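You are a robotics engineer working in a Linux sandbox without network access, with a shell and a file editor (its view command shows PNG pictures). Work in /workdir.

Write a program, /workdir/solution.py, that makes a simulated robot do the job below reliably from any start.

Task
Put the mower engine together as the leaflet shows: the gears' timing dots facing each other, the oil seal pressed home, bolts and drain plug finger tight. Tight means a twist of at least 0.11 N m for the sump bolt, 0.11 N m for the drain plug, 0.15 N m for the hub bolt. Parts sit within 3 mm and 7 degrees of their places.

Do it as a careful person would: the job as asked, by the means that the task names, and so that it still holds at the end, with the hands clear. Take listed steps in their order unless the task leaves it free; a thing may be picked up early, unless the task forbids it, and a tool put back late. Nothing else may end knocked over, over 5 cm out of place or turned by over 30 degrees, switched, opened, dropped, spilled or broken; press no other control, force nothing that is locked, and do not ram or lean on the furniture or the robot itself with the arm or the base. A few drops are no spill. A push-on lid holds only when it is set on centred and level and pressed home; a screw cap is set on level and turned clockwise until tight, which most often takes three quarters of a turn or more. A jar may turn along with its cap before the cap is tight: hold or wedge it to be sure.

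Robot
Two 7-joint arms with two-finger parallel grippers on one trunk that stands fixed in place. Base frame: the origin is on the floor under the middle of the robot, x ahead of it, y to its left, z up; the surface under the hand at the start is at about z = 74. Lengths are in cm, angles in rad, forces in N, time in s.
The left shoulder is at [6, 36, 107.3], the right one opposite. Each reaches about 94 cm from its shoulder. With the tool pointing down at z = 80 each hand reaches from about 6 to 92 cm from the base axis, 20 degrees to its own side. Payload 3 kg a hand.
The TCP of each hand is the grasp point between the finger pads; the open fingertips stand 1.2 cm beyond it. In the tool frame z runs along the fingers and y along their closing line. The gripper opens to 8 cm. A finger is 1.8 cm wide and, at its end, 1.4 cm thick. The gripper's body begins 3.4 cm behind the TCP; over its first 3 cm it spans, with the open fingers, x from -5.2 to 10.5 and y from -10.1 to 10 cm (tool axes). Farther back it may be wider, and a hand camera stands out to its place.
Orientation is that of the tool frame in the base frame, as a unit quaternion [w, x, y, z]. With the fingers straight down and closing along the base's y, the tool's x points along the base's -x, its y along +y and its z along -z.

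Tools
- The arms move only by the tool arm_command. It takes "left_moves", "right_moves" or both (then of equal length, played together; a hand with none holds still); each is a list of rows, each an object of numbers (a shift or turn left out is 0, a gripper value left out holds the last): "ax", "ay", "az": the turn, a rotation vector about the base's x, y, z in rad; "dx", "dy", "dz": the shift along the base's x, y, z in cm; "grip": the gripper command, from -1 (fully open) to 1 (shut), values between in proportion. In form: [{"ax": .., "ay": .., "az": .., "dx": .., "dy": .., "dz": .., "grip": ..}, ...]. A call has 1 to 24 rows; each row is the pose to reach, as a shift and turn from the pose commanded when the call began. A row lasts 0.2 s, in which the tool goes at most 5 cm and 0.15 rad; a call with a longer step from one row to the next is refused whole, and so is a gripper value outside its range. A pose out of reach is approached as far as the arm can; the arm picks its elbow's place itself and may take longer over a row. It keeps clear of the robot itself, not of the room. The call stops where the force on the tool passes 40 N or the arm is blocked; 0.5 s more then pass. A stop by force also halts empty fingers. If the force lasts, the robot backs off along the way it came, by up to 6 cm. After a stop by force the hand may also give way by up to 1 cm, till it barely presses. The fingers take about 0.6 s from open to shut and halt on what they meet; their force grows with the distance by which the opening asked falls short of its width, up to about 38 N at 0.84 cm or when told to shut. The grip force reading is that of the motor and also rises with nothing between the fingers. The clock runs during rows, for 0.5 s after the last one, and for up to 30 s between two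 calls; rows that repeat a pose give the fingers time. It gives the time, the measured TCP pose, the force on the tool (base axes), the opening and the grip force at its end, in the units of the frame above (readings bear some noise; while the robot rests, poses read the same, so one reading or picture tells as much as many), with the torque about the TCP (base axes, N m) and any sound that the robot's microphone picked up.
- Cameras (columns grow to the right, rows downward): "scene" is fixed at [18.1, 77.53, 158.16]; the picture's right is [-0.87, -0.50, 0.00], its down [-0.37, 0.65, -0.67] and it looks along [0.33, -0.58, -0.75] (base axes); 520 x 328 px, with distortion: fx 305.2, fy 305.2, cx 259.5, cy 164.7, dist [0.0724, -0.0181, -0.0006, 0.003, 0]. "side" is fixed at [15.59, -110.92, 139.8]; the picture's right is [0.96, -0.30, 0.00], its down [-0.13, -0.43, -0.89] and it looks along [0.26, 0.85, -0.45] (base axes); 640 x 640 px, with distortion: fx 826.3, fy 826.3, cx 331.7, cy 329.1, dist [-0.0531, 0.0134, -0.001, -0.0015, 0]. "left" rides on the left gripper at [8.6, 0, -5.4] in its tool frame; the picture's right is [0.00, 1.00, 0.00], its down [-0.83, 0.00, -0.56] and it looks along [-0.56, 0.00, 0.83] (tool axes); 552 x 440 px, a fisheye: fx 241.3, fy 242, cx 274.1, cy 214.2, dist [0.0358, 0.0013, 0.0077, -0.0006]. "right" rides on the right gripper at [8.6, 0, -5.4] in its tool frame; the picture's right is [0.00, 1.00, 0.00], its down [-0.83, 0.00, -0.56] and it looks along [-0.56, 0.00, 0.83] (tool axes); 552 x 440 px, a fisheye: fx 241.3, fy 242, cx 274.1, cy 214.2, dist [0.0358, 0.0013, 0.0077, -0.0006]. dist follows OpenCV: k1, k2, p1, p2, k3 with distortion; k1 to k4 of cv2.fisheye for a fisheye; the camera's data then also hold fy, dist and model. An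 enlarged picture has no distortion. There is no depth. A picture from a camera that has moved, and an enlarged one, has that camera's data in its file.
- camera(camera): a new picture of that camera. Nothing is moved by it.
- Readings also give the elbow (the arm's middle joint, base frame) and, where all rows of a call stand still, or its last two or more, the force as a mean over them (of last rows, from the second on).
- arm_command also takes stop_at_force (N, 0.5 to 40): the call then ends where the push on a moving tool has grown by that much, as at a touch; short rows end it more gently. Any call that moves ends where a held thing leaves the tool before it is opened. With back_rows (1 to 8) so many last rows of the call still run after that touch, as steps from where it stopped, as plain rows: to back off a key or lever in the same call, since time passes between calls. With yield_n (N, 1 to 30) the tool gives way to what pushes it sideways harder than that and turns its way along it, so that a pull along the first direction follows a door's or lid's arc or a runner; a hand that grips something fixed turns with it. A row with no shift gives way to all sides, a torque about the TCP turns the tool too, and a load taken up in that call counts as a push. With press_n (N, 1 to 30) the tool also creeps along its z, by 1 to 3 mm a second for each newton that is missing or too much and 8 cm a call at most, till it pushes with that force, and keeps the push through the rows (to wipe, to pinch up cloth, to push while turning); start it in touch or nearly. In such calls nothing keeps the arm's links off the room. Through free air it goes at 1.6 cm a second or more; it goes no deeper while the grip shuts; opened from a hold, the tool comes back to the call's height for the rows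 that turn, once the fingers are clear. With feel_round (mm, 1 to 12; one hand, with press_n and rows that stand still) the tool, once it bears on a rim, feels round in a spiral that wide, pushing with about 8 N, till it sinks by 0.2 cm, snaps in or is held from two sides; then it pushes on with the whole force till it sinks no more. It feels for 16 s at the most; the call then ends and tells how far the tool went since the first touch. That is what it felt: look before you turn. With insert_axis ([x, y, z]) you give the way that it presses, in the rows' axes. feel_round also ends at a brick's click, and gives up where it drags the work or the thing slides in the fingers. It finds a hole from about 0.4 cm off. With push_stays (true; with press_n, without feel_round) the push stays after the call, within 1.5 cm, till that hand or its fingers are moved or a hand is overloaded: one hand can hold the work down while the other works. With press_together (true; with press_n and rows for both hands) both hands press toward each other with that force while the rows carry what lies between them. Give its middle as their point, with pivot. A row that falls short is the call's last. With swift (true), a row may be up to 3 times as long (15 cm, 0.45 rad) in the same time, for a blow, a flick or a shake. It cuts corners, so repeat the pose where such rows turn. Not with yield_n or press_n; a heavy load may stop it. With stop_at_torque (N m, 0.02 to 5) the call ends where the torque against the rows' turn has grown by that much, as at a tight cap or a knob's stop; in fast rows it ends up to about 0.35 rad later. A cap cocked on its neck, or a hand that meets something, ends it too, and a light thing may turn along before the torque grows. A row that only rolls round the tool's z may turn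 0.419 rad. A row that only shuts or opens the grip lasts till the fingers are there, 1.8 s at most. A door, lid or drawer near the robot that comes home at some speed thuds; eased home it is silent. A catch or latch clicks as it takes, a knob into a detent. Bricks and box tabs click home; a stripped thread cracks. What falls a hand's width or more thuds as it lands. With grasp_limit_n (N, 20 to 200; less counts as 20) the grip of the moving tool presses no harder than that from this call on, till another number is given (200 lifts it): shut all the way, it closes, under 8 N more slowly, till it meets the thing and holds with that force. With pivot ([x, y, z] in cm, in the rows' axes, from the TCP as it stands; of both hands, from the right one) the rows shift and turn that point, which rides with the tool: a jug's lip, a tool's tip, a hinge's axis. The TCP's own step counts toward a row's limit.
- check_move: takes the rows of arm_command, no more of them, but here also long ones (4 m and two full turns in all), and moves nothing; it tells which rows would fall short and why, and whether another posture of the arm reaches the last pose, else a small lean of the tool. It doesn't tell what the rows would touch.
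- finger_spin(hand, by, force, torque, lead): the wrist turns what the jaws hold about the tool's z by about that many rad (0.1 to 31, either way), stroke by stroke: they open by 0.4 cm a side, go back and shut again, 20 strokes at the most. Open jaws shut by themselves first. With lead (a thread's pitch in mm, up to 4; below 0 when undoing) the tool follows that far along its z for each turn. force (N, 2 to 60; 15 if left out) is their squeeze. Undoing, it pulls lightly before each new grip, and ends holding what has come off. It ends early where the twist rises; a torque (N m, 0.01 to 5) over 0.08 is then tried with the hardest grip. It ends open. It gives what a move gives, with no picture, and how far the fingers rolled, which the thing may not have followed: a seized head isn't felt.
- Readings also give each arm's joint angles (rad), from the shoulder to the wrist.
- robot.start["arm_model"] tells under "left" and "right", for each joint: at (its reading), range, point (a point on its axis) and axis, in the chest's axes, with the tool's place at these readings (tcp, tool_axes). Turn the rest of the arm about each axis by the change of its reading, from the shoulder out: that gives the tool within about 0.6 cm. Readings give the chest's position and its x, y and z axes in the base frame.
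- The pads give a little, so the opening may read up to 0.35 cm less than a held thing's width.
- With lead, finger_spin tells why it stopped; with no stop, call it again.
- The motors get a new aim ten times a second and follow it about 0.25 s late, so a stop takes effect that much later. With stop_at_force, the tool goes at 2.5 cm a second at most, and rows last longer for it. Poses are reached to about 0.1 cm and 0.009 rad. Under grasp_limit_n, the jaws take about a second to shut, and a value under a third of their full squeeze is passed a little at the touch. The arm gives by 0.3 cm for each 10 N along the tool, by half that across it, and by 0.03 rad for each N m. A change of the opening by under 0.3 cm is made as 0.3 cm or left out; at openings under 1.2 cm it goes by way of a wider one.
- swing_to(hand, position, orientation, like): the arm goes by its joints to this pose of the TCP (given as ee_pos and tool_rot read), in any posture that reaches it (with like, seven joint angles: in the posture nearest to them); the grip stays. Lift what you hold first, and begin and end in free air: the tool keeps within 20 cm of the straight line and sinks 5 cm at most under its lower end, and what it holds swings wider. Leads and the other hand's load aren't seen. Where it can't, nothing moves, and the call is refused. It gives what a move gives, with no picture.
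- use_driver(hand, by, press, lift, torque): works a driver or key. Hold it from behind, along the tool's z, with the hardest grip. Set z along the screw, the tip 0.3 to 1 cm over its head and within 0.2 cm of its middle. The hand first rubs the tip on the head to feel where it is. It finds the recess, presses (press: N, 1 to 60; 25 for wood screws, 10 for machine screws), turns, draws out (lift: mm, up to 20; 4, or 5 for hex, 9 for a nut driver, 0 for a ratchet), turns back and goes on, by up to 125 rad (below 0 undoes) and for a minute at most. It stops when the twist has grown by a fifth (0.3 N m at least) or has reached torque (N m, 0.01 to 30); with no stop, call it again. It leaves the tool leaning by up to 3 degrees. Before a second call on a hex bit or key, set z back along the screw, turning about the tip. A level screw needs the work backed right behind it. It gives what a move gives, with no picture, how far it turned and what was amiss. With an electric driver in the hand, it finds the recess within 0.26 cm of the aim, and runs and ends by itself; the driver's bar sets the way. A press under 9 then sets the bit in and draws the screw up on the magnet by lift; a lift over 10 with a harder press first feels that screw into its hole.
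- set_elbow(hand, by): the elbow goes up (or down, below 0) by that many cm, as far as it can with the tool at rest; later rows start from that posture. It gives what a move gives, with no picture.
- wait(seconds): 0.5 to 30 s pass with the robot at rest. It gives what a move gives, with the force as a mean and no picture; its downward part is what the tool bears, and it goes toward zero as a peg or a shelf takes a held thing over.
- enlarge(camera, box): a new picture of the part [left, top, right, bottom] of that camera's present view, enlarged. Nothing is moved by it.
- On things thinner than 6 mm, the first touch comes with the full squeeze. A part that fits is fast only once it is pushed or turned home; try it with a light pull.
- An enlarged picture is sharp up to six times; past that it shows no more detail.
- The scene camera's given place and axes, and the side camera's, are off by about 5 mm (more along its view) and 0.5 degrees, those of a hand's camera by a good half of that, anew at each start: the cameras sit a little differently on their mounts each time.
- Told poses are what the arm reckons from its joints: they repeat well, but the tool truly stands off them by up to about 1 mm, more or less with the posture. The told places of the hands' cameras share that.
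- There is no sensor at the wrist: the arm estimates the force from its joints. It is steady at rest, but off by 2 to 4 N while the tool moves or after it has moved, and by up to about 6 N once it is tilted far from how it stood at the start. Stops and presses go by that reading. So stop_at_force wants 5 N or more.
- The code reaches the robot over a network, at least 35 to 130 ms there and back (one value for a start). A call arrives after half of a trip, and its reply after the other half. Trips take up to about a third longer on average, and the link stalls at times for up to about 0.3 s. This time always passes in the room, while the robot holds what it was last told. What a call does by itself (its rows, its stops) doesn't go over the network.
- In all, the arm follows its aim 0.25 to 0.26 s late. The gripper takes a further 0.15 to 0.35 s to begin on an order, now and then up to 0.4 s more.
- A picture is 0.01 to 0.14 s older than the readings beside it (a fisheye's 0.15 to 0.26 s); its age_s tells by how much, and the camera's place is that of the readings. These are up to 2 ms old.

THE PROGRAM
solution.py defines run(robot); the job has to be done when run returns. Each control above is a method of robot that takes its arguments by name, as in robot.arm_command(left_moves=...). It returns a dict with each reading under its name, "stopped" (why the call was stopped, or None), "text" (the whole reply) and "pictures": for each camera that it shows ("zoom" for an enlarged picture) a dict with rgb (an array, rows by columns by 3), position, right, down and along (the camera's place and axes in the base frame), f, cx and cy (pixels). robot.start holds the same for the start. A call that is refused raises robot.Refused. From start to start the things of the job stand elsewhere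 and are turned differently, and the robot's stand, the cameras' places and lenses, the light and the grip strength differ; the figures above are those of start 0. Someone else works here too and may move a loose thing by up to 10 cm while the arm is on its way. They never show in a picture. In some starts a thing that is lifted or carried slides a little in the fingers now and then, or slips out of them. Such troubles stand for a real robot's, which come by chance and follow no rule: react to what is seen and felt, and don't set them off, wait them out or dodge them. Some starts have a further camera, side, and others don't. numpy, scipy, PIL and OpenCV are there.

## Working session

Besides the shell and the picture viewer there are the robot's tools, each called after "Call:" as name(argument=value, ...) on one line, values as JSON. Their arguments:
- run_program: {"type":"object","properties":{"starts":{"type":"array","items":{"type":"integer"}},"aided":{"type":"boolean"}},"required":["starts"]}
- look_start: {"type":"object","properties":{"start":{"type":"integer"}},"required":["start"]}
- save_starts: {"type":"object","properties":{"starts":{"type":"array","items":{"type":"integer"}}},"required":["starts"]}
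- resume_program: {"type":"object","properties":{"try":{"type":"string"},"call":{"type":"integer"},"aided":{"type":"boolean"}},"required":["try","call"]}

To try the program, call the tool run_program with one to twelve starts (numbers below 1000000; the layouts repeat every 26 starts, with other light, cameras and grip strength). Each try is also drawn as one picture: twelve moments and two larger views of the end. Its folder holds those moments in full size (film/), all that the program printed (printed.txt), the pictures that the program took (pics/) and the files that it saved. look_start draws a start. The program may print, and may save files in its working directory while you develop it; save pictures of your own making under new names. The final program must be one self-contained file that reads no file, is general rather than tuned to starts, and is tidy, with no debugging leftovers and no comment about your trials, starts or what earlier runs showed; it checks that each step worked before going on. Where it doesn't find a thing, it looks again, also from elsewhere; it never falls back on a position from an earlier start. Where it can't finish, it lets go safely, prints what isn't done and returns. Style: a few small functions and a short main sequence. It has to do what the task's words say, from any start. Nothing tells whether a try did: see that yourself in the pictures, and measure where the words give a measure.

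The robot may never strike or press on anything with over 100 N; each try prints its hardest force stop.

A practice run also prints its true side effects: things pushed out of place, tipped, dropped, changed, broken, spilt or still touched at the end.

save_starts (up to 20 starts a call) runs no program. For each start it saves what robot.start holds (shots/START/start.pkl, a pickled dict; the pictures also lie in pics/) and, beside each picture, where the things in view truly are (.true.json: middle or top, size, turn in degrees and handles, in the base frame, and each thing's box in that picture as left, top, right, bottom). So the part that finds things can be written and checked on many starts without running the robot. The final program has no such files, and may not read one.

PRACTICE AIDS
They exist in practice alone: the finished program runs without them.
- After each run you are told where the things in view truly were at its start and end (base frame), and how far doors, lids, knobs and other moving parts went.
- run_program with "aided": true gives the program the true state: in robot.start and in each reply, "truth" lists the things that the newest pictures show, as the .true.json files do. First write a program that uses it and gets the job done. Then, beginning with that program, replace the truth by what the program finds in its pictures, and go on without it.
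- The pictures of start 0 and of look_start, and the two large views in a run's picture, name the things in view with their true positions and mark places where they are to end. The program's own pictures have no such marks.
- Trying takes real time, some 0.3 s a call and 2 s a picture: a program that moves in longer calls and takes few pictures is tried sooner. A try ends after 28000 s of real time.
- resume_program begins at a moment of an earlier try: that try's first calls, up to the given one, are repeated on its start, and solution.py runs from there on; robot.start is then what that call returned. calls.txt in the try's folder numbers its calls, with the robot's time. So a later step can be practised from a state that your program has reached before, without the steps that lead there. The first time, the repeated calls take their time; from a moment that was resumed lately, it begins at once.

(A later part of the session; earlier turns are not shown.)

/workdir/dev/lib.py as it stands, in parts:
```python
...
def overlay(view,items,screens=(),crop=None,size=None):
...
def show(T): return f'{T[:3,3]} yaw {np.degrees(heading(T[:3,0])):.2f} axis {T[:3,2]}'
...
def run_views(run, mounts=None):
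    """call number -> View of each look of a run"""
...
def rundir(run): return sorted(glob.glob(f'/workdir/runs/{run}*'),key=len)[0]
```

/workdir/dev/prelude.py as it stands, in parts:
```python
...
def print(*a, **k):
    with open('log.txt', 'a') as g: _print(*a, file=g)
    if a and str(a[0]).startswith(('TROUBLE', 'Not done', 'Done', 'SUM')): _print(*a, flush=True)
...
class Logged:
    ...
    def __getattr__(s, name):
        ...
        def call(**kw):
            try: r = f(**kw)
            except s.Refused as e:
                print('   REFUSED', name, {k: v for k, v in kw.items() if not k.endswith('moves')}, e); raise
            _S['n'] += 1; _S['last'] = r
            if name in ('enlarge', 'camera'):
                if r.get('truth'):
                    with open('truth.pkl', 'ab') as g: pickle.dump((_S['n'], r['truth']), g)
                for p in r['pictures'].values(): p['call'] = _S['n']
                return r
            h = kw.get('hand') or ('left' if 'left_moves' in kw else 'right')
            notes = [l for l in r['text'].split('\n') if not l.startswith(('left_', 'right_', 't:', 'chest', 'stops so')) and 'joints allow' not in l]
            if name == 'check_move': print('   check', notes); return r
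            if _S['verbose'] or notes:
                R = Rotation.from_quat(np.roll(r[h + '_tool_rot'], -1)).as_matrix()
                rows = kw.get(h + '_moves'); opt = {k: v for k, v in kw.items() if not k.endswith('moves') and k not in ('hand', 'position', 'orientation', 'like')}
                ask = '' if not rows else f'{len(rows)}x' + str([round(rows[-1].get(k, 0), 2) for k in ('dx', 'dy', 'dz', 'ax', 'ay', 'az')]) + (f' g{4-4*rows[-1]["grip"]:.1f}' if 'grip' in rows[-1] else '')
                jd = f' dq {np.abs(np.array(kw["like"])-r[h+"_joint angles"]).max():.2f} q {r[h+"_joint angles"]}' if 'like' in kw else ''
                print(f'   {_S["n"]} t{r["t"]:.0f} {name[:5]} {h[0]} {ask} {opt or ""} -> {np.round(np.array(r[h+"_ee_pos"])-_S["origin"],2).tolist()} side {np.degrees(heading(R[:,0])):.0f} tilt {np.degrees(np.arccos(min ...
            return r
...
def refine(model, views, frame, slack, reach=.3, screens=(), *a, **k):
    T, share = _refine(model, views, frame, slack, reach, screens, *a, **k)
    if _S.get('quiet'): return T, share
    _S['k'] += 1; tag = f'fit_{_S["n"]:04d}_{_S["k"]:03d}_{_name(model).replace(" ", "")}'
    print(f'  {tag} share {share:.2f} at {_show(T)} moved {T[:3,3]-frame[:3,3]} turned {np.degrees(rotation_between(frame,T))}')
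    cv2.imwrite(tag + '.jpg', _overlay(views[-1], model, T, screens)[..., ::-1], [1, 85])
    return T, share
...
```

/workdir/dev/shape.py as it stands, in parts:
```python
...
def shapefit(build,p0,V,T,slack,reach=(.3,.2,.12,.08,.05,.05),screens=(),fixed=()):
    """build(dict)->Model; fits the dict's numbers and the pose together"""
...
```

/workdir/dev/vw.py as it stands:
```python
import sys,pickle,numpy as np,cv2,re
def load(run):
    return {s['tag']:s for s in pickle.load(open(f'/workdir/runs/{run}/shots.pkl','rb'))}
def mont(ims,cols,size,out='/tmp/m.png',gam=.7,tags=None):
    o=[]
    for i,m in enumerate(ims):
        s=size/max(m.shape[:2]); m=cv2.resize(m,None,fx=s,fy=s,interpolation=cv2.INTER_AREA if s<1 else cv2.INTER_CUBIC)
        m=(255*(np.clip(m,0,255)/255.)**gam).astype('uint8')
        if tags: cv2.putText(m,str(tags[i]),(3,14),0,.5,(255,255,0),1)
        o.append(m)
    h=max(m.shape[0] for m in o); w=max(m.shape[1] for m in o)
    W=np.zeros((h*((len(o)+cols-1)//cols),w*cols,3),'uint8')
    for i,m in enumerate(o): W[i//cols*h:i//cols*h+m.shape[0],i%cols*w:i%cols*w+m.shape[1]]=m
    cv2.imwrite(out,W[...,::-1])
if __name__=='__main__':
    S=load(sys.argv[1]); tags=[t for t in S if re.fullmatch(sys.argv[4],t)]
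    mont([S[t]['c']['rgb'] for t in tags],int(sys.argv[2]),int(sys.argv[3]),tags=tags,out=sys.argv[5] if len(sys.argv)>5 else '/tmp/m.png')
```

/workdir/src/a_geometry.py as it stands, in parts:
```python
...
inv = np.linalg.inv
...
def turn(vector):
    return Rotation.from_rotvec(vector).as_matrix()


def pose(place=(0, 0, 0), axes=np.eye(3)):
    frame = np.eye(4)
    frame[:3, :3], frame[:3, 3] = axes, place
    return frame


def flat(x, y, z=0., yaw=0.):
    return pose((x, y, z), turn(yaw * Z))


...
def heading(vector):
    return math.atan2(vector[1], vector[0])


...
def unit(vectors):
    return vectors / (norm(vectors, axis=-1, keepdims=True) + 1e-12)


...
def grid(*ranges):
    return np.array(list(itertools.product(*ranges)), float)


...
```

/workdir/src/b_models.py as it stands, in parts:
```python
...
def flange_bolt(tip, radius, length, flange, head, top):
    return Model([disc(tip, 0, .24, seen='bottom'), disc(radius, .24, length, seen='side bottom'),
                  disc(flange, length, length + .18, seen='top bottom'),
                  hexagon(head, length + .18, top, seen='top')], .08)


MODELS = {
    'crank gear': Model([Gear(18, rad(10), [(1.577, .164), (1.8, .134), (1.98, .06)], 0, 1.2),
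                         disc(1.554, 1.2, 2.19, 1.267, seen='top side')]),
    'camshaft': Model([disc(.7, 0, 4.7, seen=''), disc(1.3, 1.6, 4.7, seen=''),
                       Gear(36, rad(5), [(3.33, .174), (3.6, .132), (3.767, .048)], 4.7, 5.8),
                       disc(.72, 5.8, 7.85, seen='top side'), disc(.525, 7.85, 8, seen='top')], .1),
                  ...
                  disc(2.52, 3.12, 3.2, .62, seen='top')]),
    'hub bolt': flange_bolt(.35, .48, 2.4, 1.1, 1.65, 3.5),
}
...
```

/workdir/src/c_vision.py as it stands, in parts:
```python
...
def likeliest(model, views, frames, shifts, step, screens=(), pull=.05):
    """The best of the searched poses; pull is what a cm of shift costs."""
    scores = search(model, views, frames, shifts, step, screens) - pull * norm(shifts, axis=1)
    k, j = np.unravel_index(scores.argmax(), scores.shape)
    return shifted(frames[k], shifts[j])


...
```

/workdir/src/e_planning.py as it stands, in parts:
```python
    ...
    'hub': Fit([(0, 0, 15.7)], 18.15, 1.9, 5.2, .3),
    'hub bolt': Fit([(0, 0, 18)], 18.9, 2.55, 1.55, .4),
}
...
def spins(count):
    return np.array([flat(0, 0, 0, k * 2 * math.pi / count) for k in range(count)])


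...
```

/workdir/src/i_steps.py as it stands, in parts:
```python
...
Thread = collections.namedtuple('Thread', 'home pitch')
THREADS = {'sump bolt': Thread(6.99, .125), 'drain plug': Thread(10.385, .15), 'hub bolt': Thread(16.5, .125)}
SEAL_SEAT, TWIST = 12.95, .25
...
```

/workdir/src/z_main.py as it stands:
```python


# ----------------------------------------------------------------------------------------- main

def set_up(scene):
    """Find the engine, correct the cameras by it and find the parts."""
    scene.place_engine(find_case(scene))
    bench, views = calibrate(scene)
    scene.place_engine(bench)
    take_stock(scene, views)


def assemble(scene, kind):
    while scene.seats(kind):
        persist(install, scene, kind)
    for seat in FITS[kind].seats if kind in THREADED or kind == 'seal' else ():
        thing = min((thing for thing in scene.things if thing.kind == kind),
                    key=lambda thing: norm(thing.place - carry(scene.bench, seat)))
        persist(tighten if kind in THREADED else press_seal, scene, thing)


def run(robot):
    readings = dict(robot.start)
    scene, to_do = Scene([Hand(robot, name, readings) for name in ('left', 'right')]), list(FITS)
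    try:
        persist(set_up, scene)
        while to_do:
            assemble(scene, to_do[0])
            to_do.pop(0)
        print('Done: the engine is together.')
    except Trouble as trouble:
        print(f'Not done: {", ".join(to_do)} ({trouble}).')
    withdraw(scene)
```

```bash
cd /workdir && for s in 9 4; do echo == $s; sed -n '/>> install.*hub bolt/,$p' runs/037_start$s/log.txt | sed -E 's/ M\[[^]]*\]//; s/ q \[[^]]*\]//; s/, -?0\.0, -?0\.0, -?0\.0\]/]/' | grep -vE "swing|^ +[0-9]+ .*g8.0" | cut -c1-170 | head -36; done; grep GAUGE runs/037_start*/log.txt
```

```text
== 9
>> install 134 t0 hub bolt
>> make_way 134 t0  
>> approach 134 t0 hub bolt@[-13.7, 13.7, 0.9] left cost 5.8 wNone
   135 t269 arm_c r 7x[0.0, 0.0, 12.47]  -> [-0.05, -0.06, 34.01] side -135 tilt 15.0 F[-1.9, 4.1, 0.6] o5.98 g0.1
   140 t278 arm_c l 8x[-0.0, -0.02, -21.71]  -> [-13.8, 13.66, 12.37] side 102 tilt 0.2 F[0.4, -0.5, 2.1] o7.99 g0.1
  fit_0141_031_hubbolt share 0.74 at [-14.057  15.331   0.366] yaw -137.3 axis [ 0.195 -0.945  0.261] moved [ 0.02  -0.013 -0.03 ] turned [ 0.941 -0.346 -0.049]
  fit_0141_032_hubbolt share 0.72 at [-14.058  15.346   0.395] yaw -137.7 axis [ 0.194 -0.942  0.276] moved [ 0.019  0.002 -0.001] turned [-0.18   0.856 -0.51 ]
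   142 t280 arm_c l 3x[0.01, 0.01, -1.28]  -> [-13.81, 13.67, 11.07] side 102 tilt 0.2 F[-0.1, -0.3, 1.1] o7.99 g0.1
   143 t283 arm_c l 9x[0.0, 0.0, -6.22] {'stop_at_force': 10.0} -> [-13.81, 13.67, 4.84] side 102 tilt 0.2 F[0.1, -0.5, 0.4] o7.99 g0.1
  fit_0144_033_hubbolt share 0.78 at [-14.059  15.343   0.399] yaw -138.2 axis [ 0.196 -0.944  0.266] moved [-0.002 -0.003  0.004] turned [ 0.406  0.768 -0.08 ]
  fit_0144_034_hubbolt share 0.77 at [-14.059  15.345   0.393] yaw -136.8 axis [ 0.196 -0.941  0.276] moved [-0.002 -0.001 -0.003] turned [-0.049  0.237  0.051]
>> pick 144 t0 hub bolt@[-13.7, 13.7, 0.9] left cost 5.8 wNone
   145 t285 arm_c l 2x[0.0, 0.0, 0.0] g3.0  -> [-13.81, 13.67, 4.85] side 102 tilt 0.2 F[0.1, -0.5, 0.4] o2.99 g0.0
   146 t287 arm_c l 10x[0.0, 0.0, -3.51] {'stop_at_force': 10.0} -> [-13.8, 13.65, 1.34] side 102 tilt 0.2 F[-0.1, -1.2, 1.2] o2.99 g0.1
   147 t288 arm_c l 2x[0.0, 0.0, 0.0] g0.0 {'grasp_limit_n': 200} -> [-13.8, 13.65, 1.34] side 102 tilt 0.2 F[0.0, -1.2, 1.3] o2.12 g26.7
>> set_down 147 t288    
   148 t291 arm_c l 8x[0.0, 0.0, 5.8]  -> [-13.83, 13.66, 7.13] side 102 tilt 0.2 F[-0.1, 0.1, -0.7] o2.12 g26.9
   150 t294 arm_c l 6x[0.0, 0.0, -3.8] {'stop_at_force': 10.0} -> [-8.21, 19.93, 3.33] side 102 tilt 0.2 F[-1.3, -1.2, 1.3] o2.12 g26.7
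   151 t297 arm_c l 9x[0.0, 0.0, -1.92] {'stop_at_force': 10.0} -> [-8.07, 19.9, 1.43] side 102 tilt 0.2 F[-1.4, -1.7, 1.9] o2.12 g27.0
   152 t298 arm_c l 2x[0.0, 0.0, 0.0] g3.6  -> [-8.07, 19.9, 1.44] side 102 tilt 0.2 F[-1.3, -1.7, 2.1] o3.62 g0.1
   153 t300 arm_c l 8x[0.07, -0.03, 2.52]  -> [-8.09, 19.85, 3.93] side 102 tilt 0.2 F[0.0, 0.0, 1.0] o3.62 g0.0
>> approach 153 t300 hub bolt@[-8.1, 20.0, 0.9] left cost 4.2 w1.55
   154 t303 arm_c l 12x[0.0, 0.0, 30.14]  -> [-8.15, 19.89, 34.08] side 102 tilt 0.2 F[-1.1, -0.6, 0.7] o3.62 g0.0
   158 t308 arm_c l 8x[-0.01, 0.01, -20.94]  -> [-7.71, 17.94, 13.14] side 102 tilt 14.9 F[-0.6, -2.1, -0.2] o7.97 g0.0
  fit_0159_035_hubbolt share 0.78 at [-8.313 21.626  0.374] yaw -138.3 axis [ 0.197 -0.947  0.255] moved [ 0.088  0.001 -0.022] turned [ 1.242  0.138 -0.099]
  fit_0159_036_hubbolt share 0.73 at [-8.317 21.628  0.399] yaw -136.1 axis [ 0.198 -0.941  0.276] moved [0.083 0.003 0.003] turned [ 0.037 -0.177  0.069]
   160 t309 arm_c l 3x[0.11, -0.01, -2.04]  -> [-7.6, 17.93, 11.11] side 102 tilt 14.9 F[1.1, -0.5, 2.1] o7.97 g0.1
   161 t312 arm_c l 8x[0.0, 0.0, -5.46] {'stop_at_force': 10.0} -> [-7.65, 17.94, 5.58] side 102 tilt 14.9 F[-1.4, -0.7, 1.6] o7.97 g0.1
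  fit_0162_037_hubbolt share 0.74 at [-8.328 21.638  0.448] yaw -36.9 axis [ 0.196 -0.947  0.253] moved [-0.011  0.04   0.049] turned [ 1.425 -0.291 -0.066]
  fit_0162_038_hubbolt share 0.72 at [-8.326 21.608  0.392] yaw -35.0 axis [ 0.198 -0.941  0.276] moved [-0.009  0.011 -0.004] turned [ 0.492 -2.335  0.663]
>> pick 162 t0 hub bolt@[-8.0, 20.0, 0.9] left cost 4.2 w1.55
   163 t314 arm_c l 2x[0.0, 0.0, 0.0] g2.5  -> [-7.65, 17.94, 5.58] side 102 tilt 14.9 F[-1.4, -0.7, 1.6] o2.48 g0.1
   164 t317 arm_c l 10x[-0.03, -0.01, -3.52] {'stop_at_force': 10.0} -> [-7.64, 17.88, 2.13] side 102 tilt 14.9 F[0.5, 0.5, 0.9] o2.48 g0.0
   165 t318 arm_c l 2x[0.0, 0.0, 0.0] g0.0 {'grasp_limit_n': 200} -> [-7.64, 17.88, 2.14] side 102 tilt 14.9 F[0.9, 0.2, 1.7] o1.64 g27.5
>> insert 165 t318 hub bolt@[-8.0, 20.0, 0.9] left cost 4.2 w1.55 
   166 t320 arm_c l 8x[0.0, 0.0, 5.84]  -> [-7.69, 17.91, 7.9] side 102 tilt 14.9 F[-1.3, -0.4, -0.5] o1.64 g27.0
== 4
>> install 128 t0 hub bolt
>> approach 128 t0 hub bolt@[8.6, 19.8, 0.9] right cost 2.4 w1.55
   129 t241 arm_c r 7x[0.0, 0.0, 12.42]  -> [-0.08, -0.16, 34.0] side -135 tilt 15.0 F[0.1, 0.7, -0.2] o6.03 g0.0
   133 t250 arm_c r 8x[-0.03, -0.0, -20.96]  -> [10.06, 21.2, 13.02] side 42 tilt 15.1 F[0.3, -0.5, -1.3] o8.0 g0.0
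  fit_0134_027_hubbolt share 0.84 at [ 7.115 18.409  0.184] yaw 91.2 axis [0.709 0.648 0.28 ] moved [-0.101 -0.105 -0.218] turned [4.222 3.517 1.61 ]
  fit_0134_028_hubbolt share 0.78 at [ 7.229 18.525  0.399] yaw 84.6 axis [0.714 0.643 0.276] moved [0.013 0.011 0.004] turned [1.583 1.446 0.211]
   135 t251 arm_c r 3x[-0.08, -0.13, -2.04, -0.0, 0.0, -0.01]  -> [10.0, 21.07, 11.0] side 42 tilt 15.0 F[-0.1, -0.7, 0.7] o8.0 g0.1
   136 t254 arm_c r 8x[0.0, 0.0, -5.46] {'stop_at_force': 10.0} -> [9.99, 21.09, 5.52] side 42 tilt 15.0 F[0.3, 0.1, -0.2] o8.0 g0.0
  fit_0137_029_hubbolt share 0.83 at [ 7.254 18.548  0.399] yaw 92.4 axis [0.714 0.639 0.286] moved [ 0.025  0.053 -0.   ] turned [1.245 0.316 0.129]
  fit_0137_030_hubbolt share 0.81 at [ 7.231 18.528  0.411] yaw 93.1 axis [0.717 0.641 0.276] moved [0.003 0.034 0.016] turned [0.694 0.625 0.066]
>> pick 137 t0 hub bolt@[8.5, 19.6, 0.9] right cost 2.4 w1.55
   138 t256 arm_c r 2x[0.0, 0.0, 0.0] g2.5  -> [9.99, 21.09, 5.52] side 42 tilt 15.0 F[0.2, 0.2, -0.3] o2.44 g0.1
   139 t259 arm_c r 9x[0.01, -0.01, -3.49] {'stop_at_force': 10.0} -> [9.98, 21.12, 1.99] side 42 tilt 15.0 F[-0.2, 0.6, 0.6] o2.44 g0.0
   140 t260 arm_c r 2x[0.0, 0.0, 0.0] g0.0 {'grasp_limit_n': 200} -> [9.98, 21.12, 2.0] side 42 tilt 15.0 F[-0.1, 0.8, 0.6] o1.62 g44.1
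>> insert 140 t260 hub bolt@[8.5, 19.6, 0.9] right cost 2.4 w1.55 
   141 t263 arm_c r 8x[0.0, 0.0, 5.75]  -> [10.01, 21.05, 7.82] side 42 tilt 14.9 F[0.8, 0.0, -2.2] o1.62 g44.3
   148 t273 arm_c r 4x[0.0, 0.0, -1.03] {'stop_at_force': 10.0} -> [0.29, 0.35, 23.8] side -135 tilt 59.2 F[2.7, -1.6, -0.4] o1.62 g44.0
  fit_0149_031_hubbolt share 0.83 at [ 0.025  0.082 19.783] yaw -165.4 axis [ 0.003 -0.     1.   ] moved [0.035 0.078 0.081] turned [-0.001  0.    -0.363]
  fit_0149_032_hubbolt share 0.94 at [ 0.187  0.238 19.699] yaw -163.1 axis [-0.052 -0.076  0.996] moved [ 0.197  0.234 -0.003] turned [ 4.28  -3.222  1.985]
  fit_0151_033_case share 0.89 at [ 0.016  0.02  -0.007] yaw 0.0 axis [0. 0. 1.] moved [ 0.016  0.02  -0.007] turned [0. 0. 0.]
   152 t275 arm_c r 3x[0.03, 0.1, -0.44, -0.08, 0.05, -0.0]  -> [0.37, 0.47, 23.39] side -137 tilt 64.3 F[1.6, 0.2, -0.1] o1.62 g43.3
   153 t277 arm_c r 8x[0.0, 0.0, -1.3] {'stop_at_force': 10} -> [0.4, 0.5, 22.05] side -137 tilt 64.3 F[1.9, 0.0, 0.8] o1.62 g43.8
   154 t279 arm_c r 2x[0.0, 0.0, 0.0] g2.4  -> [0.4, 0.5, 22.06] side -137 tilt 64.3 F[1.9, 0.0, 1.1] o2.32 g0.0
   155 t281 arm_c r 8x[0.08, 0.07, 2.51]  -> [0.4, 0.52, 24.57] side -137 tilt 64.3 F[1.2, -0.1, -2.7] o2.32 g0.0
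>> gauge 155 t281  hub bolt@[0.0, 0.0, 19.8] 1.50
  fit_0157_034_case share 0.90 at [ 0.007  0.002 -0.023] yaw 0.0 axis [0. 0. 1.] moved [ 0.007  0.002 -0.023] turned [0. 0. 0.]
  fit_0157_035_hubbolt share 0.85 at [ 0.056  0.035 17.616] yaw 17.4 axis [0. 0. 1.] moved [-0.031 -0.048 -0.361] turned [ 0.    0.   -0.61]
GAUGE hub bolt -0.36 z 17.64
  TRUTH [('drive hub', [-0.05, -0.03, 17.34], 170.0, 0)]
CHECKPOINT 158 {'after': ['hub bolt']}
   159 t284 arm_c r 7x[0.0, 0.0, 9.43]  -> [0.41, 0.54, 34.01] side -137 tilt 64.3 F[1.9, -0.8, -3.2] o2.32 g0.0
   163 t290 arm_c r 6x[0.0, 0.0, 8.03]  -> [-7.34, 8.13, 34.05] side -120 tilt 9.9 F[-0.2, 0.1, -1.7] o7.97 g0.2
   167 t296 arm_c r 6x[0.0, 0.0, 8.04]  -> [8.64, 10.06, 34.07] side 180 tilt 0.0 F[0.7, -0.3, -1.3] o7.97 g0.1
runs/037_start4/log.txt:GAUGE pulley -0.00 z 13.90
runs/037_start4/log.txt:GAUGE hub 0.02 z 15.72
runs/037_start4/log.txt:GAUGE hub bolt -0.36 z 17.64
runs/037_start9/log.txt:GAUGE pulley -0.01 z 13.89
runs/037_start9/log.txt:GAUGE hub 0.02 z 15.72
runs/037_start9/log.txt:GAUGE hub bolt -0.57 z 17.43
```

```bash
cd /workdir && cat dev/shape.py | head -50; cat > /tmp/a.py <<'E'
from lib import *
ims=[]
for run,calls in (('037_start4',(134,137,149,157)),('037_start9',(141,144,162))):
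    V=run_views(run); ks=list(V); print(ks[-14:])
    ims+=[V[c].rgb for c in calls]+[V[k].rgb for k in ks[-3:-1]][:1+(run[-1]=='4')]
mont(ims,5,380,gam=.8)
E
dev/r /tmp/a.py
```

```text
from lib import *
from scipy.spatial import cKDTree
def views(run,rx,h=None):
    S=load(run); out=[]
    for t,s in S.items():
        if re.fullmatch(rx,t):
            v=View(s['c'],np.load(f'/tmp/cal_{s["h"]}.npy')[:6]); v.tag=t; v.tool=qpose(s); v.open=s['open']; out.append(v)
    return out
def bench(h): return np.load(f'/tmp/cal_{h}.npy')[6:].reshape(4,4)
def shapefit(build,p0,V,T,slack,reach=(.3,.2,.12,.08,.05,.05),screens=(),fixed=()):
    """build(dict)->Model; fits the dict's numbers and the pose together"""
    keys=[k for k in p0 if k not in fixed]; p=dict(p0); slack=np.array(slack,float); fr=np.flatnonzero(slack)
    for R in reach:
        M=build(p); rows=[]
        for v in V:
            P,n,_=v.model_edges(M,T,screens)
            if len(P)<3: continue
            px=v.pixels(P); sc=v.scale(T[:3,3]); w=max(2,R*sc); off,ok=v.match(px,n,w)
            rows.append((v,P[ok],n[ok],px[ok],off[ok],.3*w))
        J=[]
        for k in keys:
            M2=build({**p,k:p[k]+.02}); col=[]
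            for v,P,n,px,off,s in rows:
                P2=v.model_edges(M2,T,screens)[0]
                if not len(P) or not len(P2): col.append(np.zeros(len(P))); continue
                d,i=cKDTree(P2).query(P)
                col.append(np.where(d<.08,((v.pixels(P2[i])-px)*n).sum(1),0)/.02/s)
            J.append(np.concatenate(col))
        for k in fr:
            e=np.zeros(6); e[k]=1e-3; T2=shifted(turned(T,e[3:],T[:3,3]),e[:3])
            J.append(np.concatenate([((v.pixels(carry(T2@inv(T),P))-px)*n).sum(1)/1e-3/s for v,P,n,px,off,s in rows]))
        J=np.array(J).T; r=-np.concatenate([o/s for *_,o,s in rows]); d=np.zeros(J.shape[1])
        pri=np.diag(np.r_[np.full(len(keys),1/.1**2),1/slack[fr]**2])
        for _ in range(8):
            w=1/(1+(r+J@d)**2)**1.5; H=(J.T*w)@J+pri; d=-np.linalg.solve(H,(J.T*w)@r)
        for k,x in zip(keys,d): p[k]+=x
        e=np.zeros(6); e[fr]=d[len(keys):]; T=shifted(turned(T,e[3:],T[:3,3]),e[:3])
    sd=np.sqrt(np.diag(np.linalg.inv(H)))
    print({k:round(float(p[k]),3) for k in p},'weak:',[k for k,s in zip(keys,sd) if s>.015],show(T))
    return p,T
def ortho(v,B,x0,x1,y0,y1,z,k=16,lines=5):
    xs=np.arange(x1,x0,-1/k); ys=np.arange(y1,y0,-1/k)
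    P=np.stack([*np.meshgrid(xs,ys,indexing='ij'),np.full((len(xs),len(ys)),z)],-1)
    im=cv2.remap(v.rgb,v.pixels(carry(B,P)).astype('f4'),None,cv2.INTER_CUBIC)
    if lines:
        for x in range(int(np.ceil(x0/lines))*lines,int(x1),lines): r=int((x1-x)*k); im[r,::3]=255; cv2.putText(im,str(x),(2,r-2),0,.45,(255,255,0),1)
        for y in range(int(np.ceil(y0/lines))*lines,int(y1),lines): c=int((y1-y)*k); im[::3,c]=255; cv2.putText(im,str(y),(c+2,12),0,.45,(255,255,0),1)
    return im
[121, 126, 127, 132, 134, 137, 149, 150, 151, 156, 157, 162, 166, 170]
[139, 141, 144, 157, 159, 162, 172, 173, 174, 179, 180, 185, 189, 193]
```

```bash
cd /workdir && cat > /tmp/a.py <<'E'
from shape import *
def build(p): return flange_bolt(p['tip'],p['r'],p['len'],p['fl'],p['head'],p['top'])
p0=dict(tip=.35,r=.48,len=2.4,fl=1.1,head=1.65,top=3.5); ims=[]
for run,calls,pl,ax in (('037_start4',(134,137),(7.25,18.55,.4),(.714,.639,.286)),('037_start9',(141,144),(-14.06,15.34,.39),(.196,-.944,.266)),('037_start9',(159,162),(-8.32,21.63,.39),(.196,-.944,.266))):
    V=run_views(run); st=pickle.load(open(sorted(glob.glob(rundir(run)+'/state*'))[0],'rb')); B=st['bench']; vs=[V[c] for c in calls]
    ax=unit(np.array(ax)); T=flat(*(B[:3,3]+pl),heading(ax))@pose(axes=turn(math.acos(ax[2])*Y)); M=build(p0)
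    T=likeliest(M,vs,T@spins(60)[range(-5,5)],grid(*[(-.1,0,.1)]*3),.1)
    p,T=shapefit(build,p0,vs,T,[.2]*3+[.1]*3,reach=(.2,.15,.1,.08,.05,.05)); ims+=[overlay(v,[(build(p),T)],crop=1.3) for v in vs]
for run,calls in (('037_start4',(162,166,170)),('037_start9',(185,189,193))):
    V=run_views(run); B=pickle.load(open(sorted(glob.glob(rundir(run)+'/state*'))[0],'rb'))['bench']; vs=[V[c] for c in calls]; M=build(p); H=B@flat(0,0,15.7)
    H,s=refine(MODELS['hub'],vs,H,(.1,.1,.1),.2); print('hub',H[:3,3]-B[:3,3],s); scr=[(MODELS['hub'],H)]
    T=likeliest(M,vs,B@flat(0,0,17.6)@spins(60)[range(-5,5)],grid((-.1,0,.1),(-.1,0,.1),np.arange(-.5,.5,.1)),.1,scr)
    T,s=refine(M,vs,T,(.1,.1,.2,.05,.05,.1),.15,scr); print(show(inv(B)@T),s); ims+=[overlay(v,[(M,T)],scr,crop=2.) for v in vs]
mont(ims,6,310,gam=.8)
E
dev/r /tmp/a.py
```

```text
{'tip': 0.309, 'r': 0.463, 'len': 2.424, 'fl': 1.098, 'head': 1.672, 'top': 3.36} weak: ['len', 'top'] [50.332 11.389 74.435] yaw 94.11 axis [0.715 0.647 0.265]
{'tip': 0.311, 'r': 0.487, 'len': 2.36, 'fl': 1.09, 'head': 1.551, 'top': 3.352} weak: [] [44.058 23.128 74.374] yaw -137.76 axis [ 0.198 -0.943  0.266]
{'tip': 0.375, 'r': 0.465, 'len': 2.361, 'fl': 1.067, 'head': 1.497, 'top': 3.336} weak: [] [49.78  29.44  74.522] yaw -139.30 axis [ 0.2   -0.945  0.258]
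hub [-0.03  -0.011 15.746] 0.6290850520516514
[ 0.174 -0.051 17.487] yaw 18.95 axis [-0.062  0.017  0.998] 0.49474441147674736
hub [-0.001  0.067 15.655] 0.771148947855532
[ 0.112  0.044 17.372] yaw -20.66 axis [-0.027 -0.021  0.999] 0.4979980483695964
```

View /tmp/m.png

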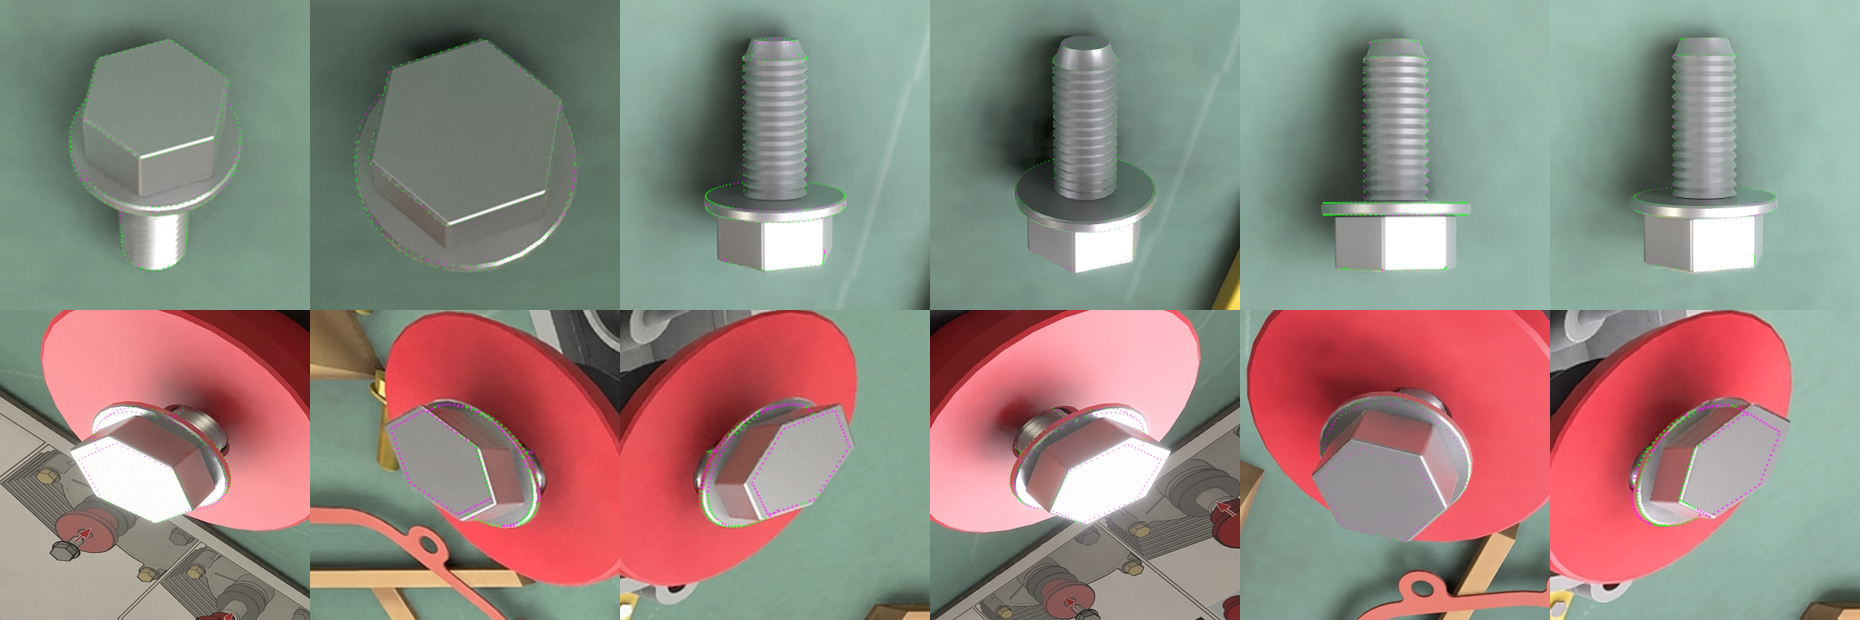

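```bash
cd /workdir && sed -i "s/flange_bolt(.35, .48, 2.4, 1.1, 1.65, 3.5)/flange_bolt(.33, .47, 2.38, 1.1, 1.62, 3.38)/" src/b_models.py && sed -i "s/'hub bolt': Fit(\[(0, 0, 18)\], 18.9, 2.55, 1.55, .4),/'hub bolt': Fit([(0, 0, 17.6)], 18.9, 2.65, 1.6, .6),/" src/e_planning.py && sed -i "s/'hub bolt': Thread(16.5, .125)/'hub bolt': Thread(16.5, .15)/" src/i_steps.py && echo > dev/full.py && sed -i "s/_S\['n'\] += 1; _S\['last'\] = r/_S['n'] += 1; _S['last'] = r if 't' in r else _S.get('last', {})/" dev/prelude.py && python3 dev/build.py full.py
```

```text
1886 lines
```

Call:
run_program(starts=[0,9,12,5], aided=true)

```text
start 0: the program ran to its end; ended at 871 s after 379 calls; force stops 0; side effects: none; picture: runs/038_start0/film.png
truly, at the start (base frame, cm): crank gear middle [74.5, 35.2, 75.1], turned -44.0 degrees; camshaft middle [45.2, 25.7, 78.0], turned 4.0 degrees; governor gear middle [70.9, 15.2, 75.1], turned 104.0 degrees; governor spool middle [64.6, 13.3, 74.7], turned 79.0 degrees; oil strainer middle [42.7, -25.3, 75.5], turned -86.0 degrees; thrust washer middle [39.5, -18.5, 75.5], turned -90.0 degrees; dowel pin middle [75.2, -19.3, 75.2], turned -74.0 degrees; dowel pin middle [38.4, -10.7, 75.2], turned 82.0 degrees; sump gasket middle [61.1, -23.8, 75.3], turned -90.0 degrees; sump cover middle [46.2, 45.4, 76.6], turned -100.0 degrees; drive pulley middle [73.2, 25.0, 74.9], turned 44.0 degrees; drive hub middle [55.9, 26.7, 75.6], turned -152.0 degrees; oil seal middle [70.3, -2.4, 74.4], turned -92.0 degrees; sump bolt middle [35.9, -24.2, 74.6], turned -108.0 degrees; sump bolt middle [35.1, -35.5, 74.6], turned -31.0 degrees; sump bolt middle [40.7, -7.6, 74.7], turned 27.0 degrees
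truly, at the end (base frame, cm): crank gear middle [53.0, 2.8, 82.1], turned -90.0 degrees; camshaft middle [53.0, 8.2, 80.4], turned -90.0 degrees; governor gear middle [70.9, 15.2, 75.1], turned 104.0 degrees; governor spool middle [64.6, 13.3, 74.7], turned 79.0 degrees; oil strainer middle [42.7, -25.3, 75.5], turned -86.0 degrees; thrust washer middle [39.5, -18.5, 75.5], turned -90.0 degrees; dowel pin middle [75.2, -19.3, 75.2], turned -74.0 degrees; dowel pin middle [38.4, -10.7, 75.2], turned 82.0 degrees; sump gasket middle [61.1, -23.8, 75.3], turned -90.0 degrees; sump cover middle [46.2, 45.4, 76.6], turned -100.0 degrees; drive pulley middle [73.2, 25.0, 74.9], turned 44.0 degrees; drive hub middle [55.9, 26.7, 75.6], turned -152.0 degrees; oil seal middle [70.3, -2.4, 74.4], turned -92.0 degrees; sump bolt middle [35.9, -24.2, 74.6], turned -108.0 degrees; sump bolt middle [35.1, -35.5, 74.6], turned -31.0 degrees; sump bolt middle [40.7, -7.6, 74.7], turned 27.0 degrees
Not done: strainer, governor gear, washer, spool, dowel, gasket, cover, sump bolt, drain plug, seal, pulley, hub, hub bolt (the strainer is not in sight).
SUM t871 379 calls ['the strainer is not in sight.', 'the strainer is not in sight.', 'no hand gets at the strainer.', 'no hand gets at the strainer.', 'the strainer is not in sight.', 'the strainer is not in sight.', 'the strainer is not in sight.']

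start 9: the program ran to its end; ended at 3714 s after 1849 calls; force stops 3, the hardest at 48 N; side effects: none; picture: runs/038_start9/film.png
truly, at the start (base frame, cm): crank gear middle [76.4, 39.9, 75.1], turned -28.0 degrees; camshaft middle [45.6, 11.5, 78.0], turned 26.0 degrees; governor gear middle [88.4, 55.4, 75.1], turned 53.0 degrees; governor spool middle [75.4, 9.9, 74.7], turned -174.0 degrees; oil strainer middle [55.8, -34.6, 75.5], turned -9.0 degrees; thrust washer middle [44.5, -13.5, 75.5], turned -90.0 degrees; dowel pin middle [80.3, -13.8, 75.2], turned -68.0 degrees; dowel pin middle [58.8, -38.7, 75.2], turned -153.0 degrees; sump gasket middle [66.1, -18.8, 75.3], turned -90.0 degrees; sump cover middle [50.3, 43.3, 76.6], turned 111.0 degrees; drive pulley middle [62.0, 26.3, 74.9], turned -58.0 degrees; drive hub middle [72.2, 1.5, 75.6], turned -152.0 degrees; oil seal middle [70.2, 16.8, 74.4], turned 89.0 degrees; sump bolt middle [44.9, -2.3, 74.6], turned 176.0 degrees; sump bolt middle [48.9, -34.2, 74.6], turned 174.0 degrees; sump bolt middle [63.4, -31.2, 75.2], turned -91.0 degrees
truly, at the end (base frame, cm): crank gear middle [58.0, 7.8, 82.1], turned -91.0 degrees; camshaft middle [58.0, 13.2, 80.4], turned -90.0 degrees; governor gear middle [53.0, 11.9, 82.1], turned 64.0 degrees; governor spool middle [53.0, 11.9, 83.8], turned -39.0 degrees; oil strainer middle [52.6, 5.4, 81.3], turned -115.0 degrees; thrust washer middle [58.0, 7.8, 83.3], turned -167.0 degrees; dowel pin middle [56.1, 1.5, 82.0], turned -9.0 degrees; dowel pin middle [57.1, 18.9, 82.0], turned 58.0 degrees; sump gasket middle [66.1, -18.8, 75.3], turned -90.0 degrees; sump cover middle [50.3, 43.3, 76.6], turned 111.0 degrees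; drive pulley middle [62.0, 26.3, 74.9], turned -58.0 degrees; drive hub middle [72.2, 1.5, 75.6], turned -152.0 degrees; oil seal middle [70.2, 16.8, 74.4], turned 89.0 degrees; sump bolt middle [44.9, -2.3, 74.6], turned 176.0 degrees; sump bolt middle [48.9, -34.2, 74.6], turned 174.0 degrees; sump bolt middle [80.0, -32.0, 74.7], turned 6.0 degrees
Not done: gasket, cover, sump bolt, drain plug, seal, pulley, hub, hub bolt (the gasket does not keep still).
SUM t3714 1849 calls ['the dot on the camshaft does not face the other gear.', 'the dot on the camshaft does not face the other gear.', 'the dowel does not go in.', 'the gasket does not keep still.', 'the sump bolt has been moved.', 'the gasket does not keep still.', 'the gasket does not keep still.', 'the gasket does not keep still.', 'the gasket does not keep still.', 'the gasket does not keep still.']

start 12: the program ran to its end; ended at 3026 s after 1613 calls; force stops 0; side effects: none; picture: runs/038_start12/film.png
truly, at the start (base frame, cm): crank gear middle [73.9, 17.9, 75.1], turned 36.0 degrees; camshaft middle [72.0, 34.0, 78.4], turned -140.0 degrees; governor gear middle [73.3, 57.4, 75.1], turned -92.0 degrees; governor spool middle [73.5, 46.0, 74.7], turned 30.0 degrees; oil strainer middle [45.8, -24.0, 75.5], turned -73.0 degrees; thrust washer middle [49.5, -18.5, 75.5], turned -90.0 degrees; dowel pin middle [49.7, 0.0, 75.2], turned 122.0 degrees; dowel pin middle [45.5, -19.8, 75.2], turned -107.0 degrees; sump gasket middle [71.1, -23.8, 75.3], turned -90.0 degrees; sump cover middle [53.2, 25.5, 76.6], turned -108.0 degrees; drive pulley middle [85.2, 42.7, 74.9], turned -53.0 degrees; drive hub middle [91.7, 33.4, 75.6], turned 155.0 degrees; oil seal middle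 [46.2, 9.9, 74.4], turned -52.0 degrees; sump bolt middle [48.4, -10.8, 74.6], turned 85.0 degrees; sump bolt middle [77.6, -8.3, 74.7], turned -32.0 degrees; sump bolt middle [46.9, -40.7, 74.6], turned -153.0 degrees
truly, at the end (base frame, cm): crank gear middle [63.0, 2.8, 82.1], turned -90.0 degrees; camshaft middle [63.0, 8.2, 80.4], turned -90.0 degrees; governor gear middle [57.9, 6.9, 82.1], turned 153.0 degrees; governor spool middle [58.0, 6.9, 83.8], turned -119.0 degrees; oil strainer middle [57.6, 0.4, 81.3], turned 17.0 degrees; thrust washer middle [63.0, 2.8, 83.3], turned 171.0 degrees; dowel pin middle [61.1, -3.5, 82.0], turned 172.0 degrees; dowel pin middle [62.1, 13.9, 82.0], turned 163.0 degrees; sump gasket middle [71.1, -23.8, 75.3], turned -90.0 degrees; sump cover middle [53.2, 25.5, 76.6], turned -108.0 degrees; drive pulley middle [85.2, 42.7, 74.9], turned -53.0 degrees; drive hub middle [91.7, 33.4, 75.6], turned 155.0 degrees; oil seal middle [46.2, 9.9, 74.4], turned -52.0 degrees; sump bolt middle [48.4, -10.8, 74.6], turned 85.0 degrees; sump bolt middle [77.6, -8.3, 74.7], turned -32.0 degrees; sump bolt middle [46.9, -40.7, 74.6], turned -153.0 degrees
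Not done: gasket, cover, sump bolt, drain plug, seal, pulley, hub, hub bolt (the gasket does not keep still).
SUM t3026 1613 calls ['the gasket does not keep still.', 'the gasket does not keep still.', 'the gasket does not keep still.', 'the gasket does not keep still.', 'the gasket does not keep still.', 'the gasket does not keep still.', 'the gasket does not keep still.']

start 5: the program ran to its end; ended at 1499 s after 675 calls; force stops 0; side effects: none; picture: runs/038_start5/film.png
truly, at the start (base frame, cm): crank gear middle [33.6, 24.1, 75.1], turned -130.0 degrees; camshaft middle [80.2, 57.2, 78.0], turned -166.0 degrees; governor gear middle [62.3, 29.2, 75.1], turned 36.0 degrees; governor spool middle [61.0, 20.9, 74.7], turned 114.0 degrees; oil strainer middle [39.3, 2.5, 75.5], turned 130.0 degrees; thrust washer middle [34.5, -3.5, 75.5], turned -90.0 degrees; dowel pin middle [33.8, 4.5, 75.2], turned -98.0 degrees; dowel pin middle [30.4, -6.9, 75.2], turned -27.0 degrees; sump gasket middle [56.1, -8.8, 75.3], turned -90.0 degrees; sump cover middle [42.7, 46.0, 76.6], turned -86.0 degrees; drive pulley middle [59.6, 42.6, 74.9], turned 36.0 degrees; drive hub middle [69.2, 40.5, 75.6], turned 82.0 degrees; oil seal middle [68.9, 12.3, 74.4], turned -170.0 degrees; sump bolt middle [67.8, 8.7, 74.7], turned -70.0 degrees; sump bolt middle [60.3, 7.0, 74.6], turned -151.0 degrees; sump bolt middle [36.6, -25.6, 74.7], turned 115.0 degrees
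truly, at the end (base frame, cm): crank gear middle [48.0, 17.8, 82.1], turned -90.0 degrees; camshaft middle [48.0, 23.2, 80.4], turned -90.0 degrees; governor gear middle [43.0, 21.9, 82.1], turned -3.0 degrees; governor spool middle [61.0, 20.9, 74.7], turned 114.0 degrees; oil strainer middle [42.6, 15.5, 81.3], turned 160.0 degrees; thrust washer middle [48.0, 17.8, 83.3], turned -81.0 degrees; dowel pin middle [33.8, 4.5, 75.2], turned -98.0 degrees; dowel pin middle [30.4, -6.9, 75.2], turned -27.0 degrees; sump gasket middle [56.1, -8.8, 75.3], turned -90.0 degrees; sump cover middle [42.7, 46.0, 76.6], turned -86.0 degrees; drive pulley middle [59.6, 42.6, 74.9], turned 36.0 degrees; drive hub middle [69.2, 40.5, 75.6], turned 82.0 degrees; oil seal middle [68.9, 12.3, 74.4], turned -170.0 degrees; sump bolt middle [67.8, 8.7, 74.7], turned -70.0 degrees; sump bolt middle [60.3, 7.0, 74.6], turned -151.0 degrees; sump bolt middle [36.6, -25.6, 74.7], turned 115.0 degrees
Not done: spool, dowel, gasket, cover, sump bolt, drain plug, seal, pulley, hub, hub bolt (swing_to was refused: it found no way there; nothing moved).
SUM t1498 673 calls ['the crank gear does not keep still.', 'the crank gear does not keep still.', 'the hand met something on its way down.', 'the dot on the camshaft does not face the other gear.', 'no hand gets at the spool.', 'no hand gets at the spool.', 'no hand gets at the spool.', 'no hand gets at the spool.', 'no hand gets at the spool.', 'no hand gets at the spool.', 'swing_to was refused: it found no way there; nothing moved.']
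```

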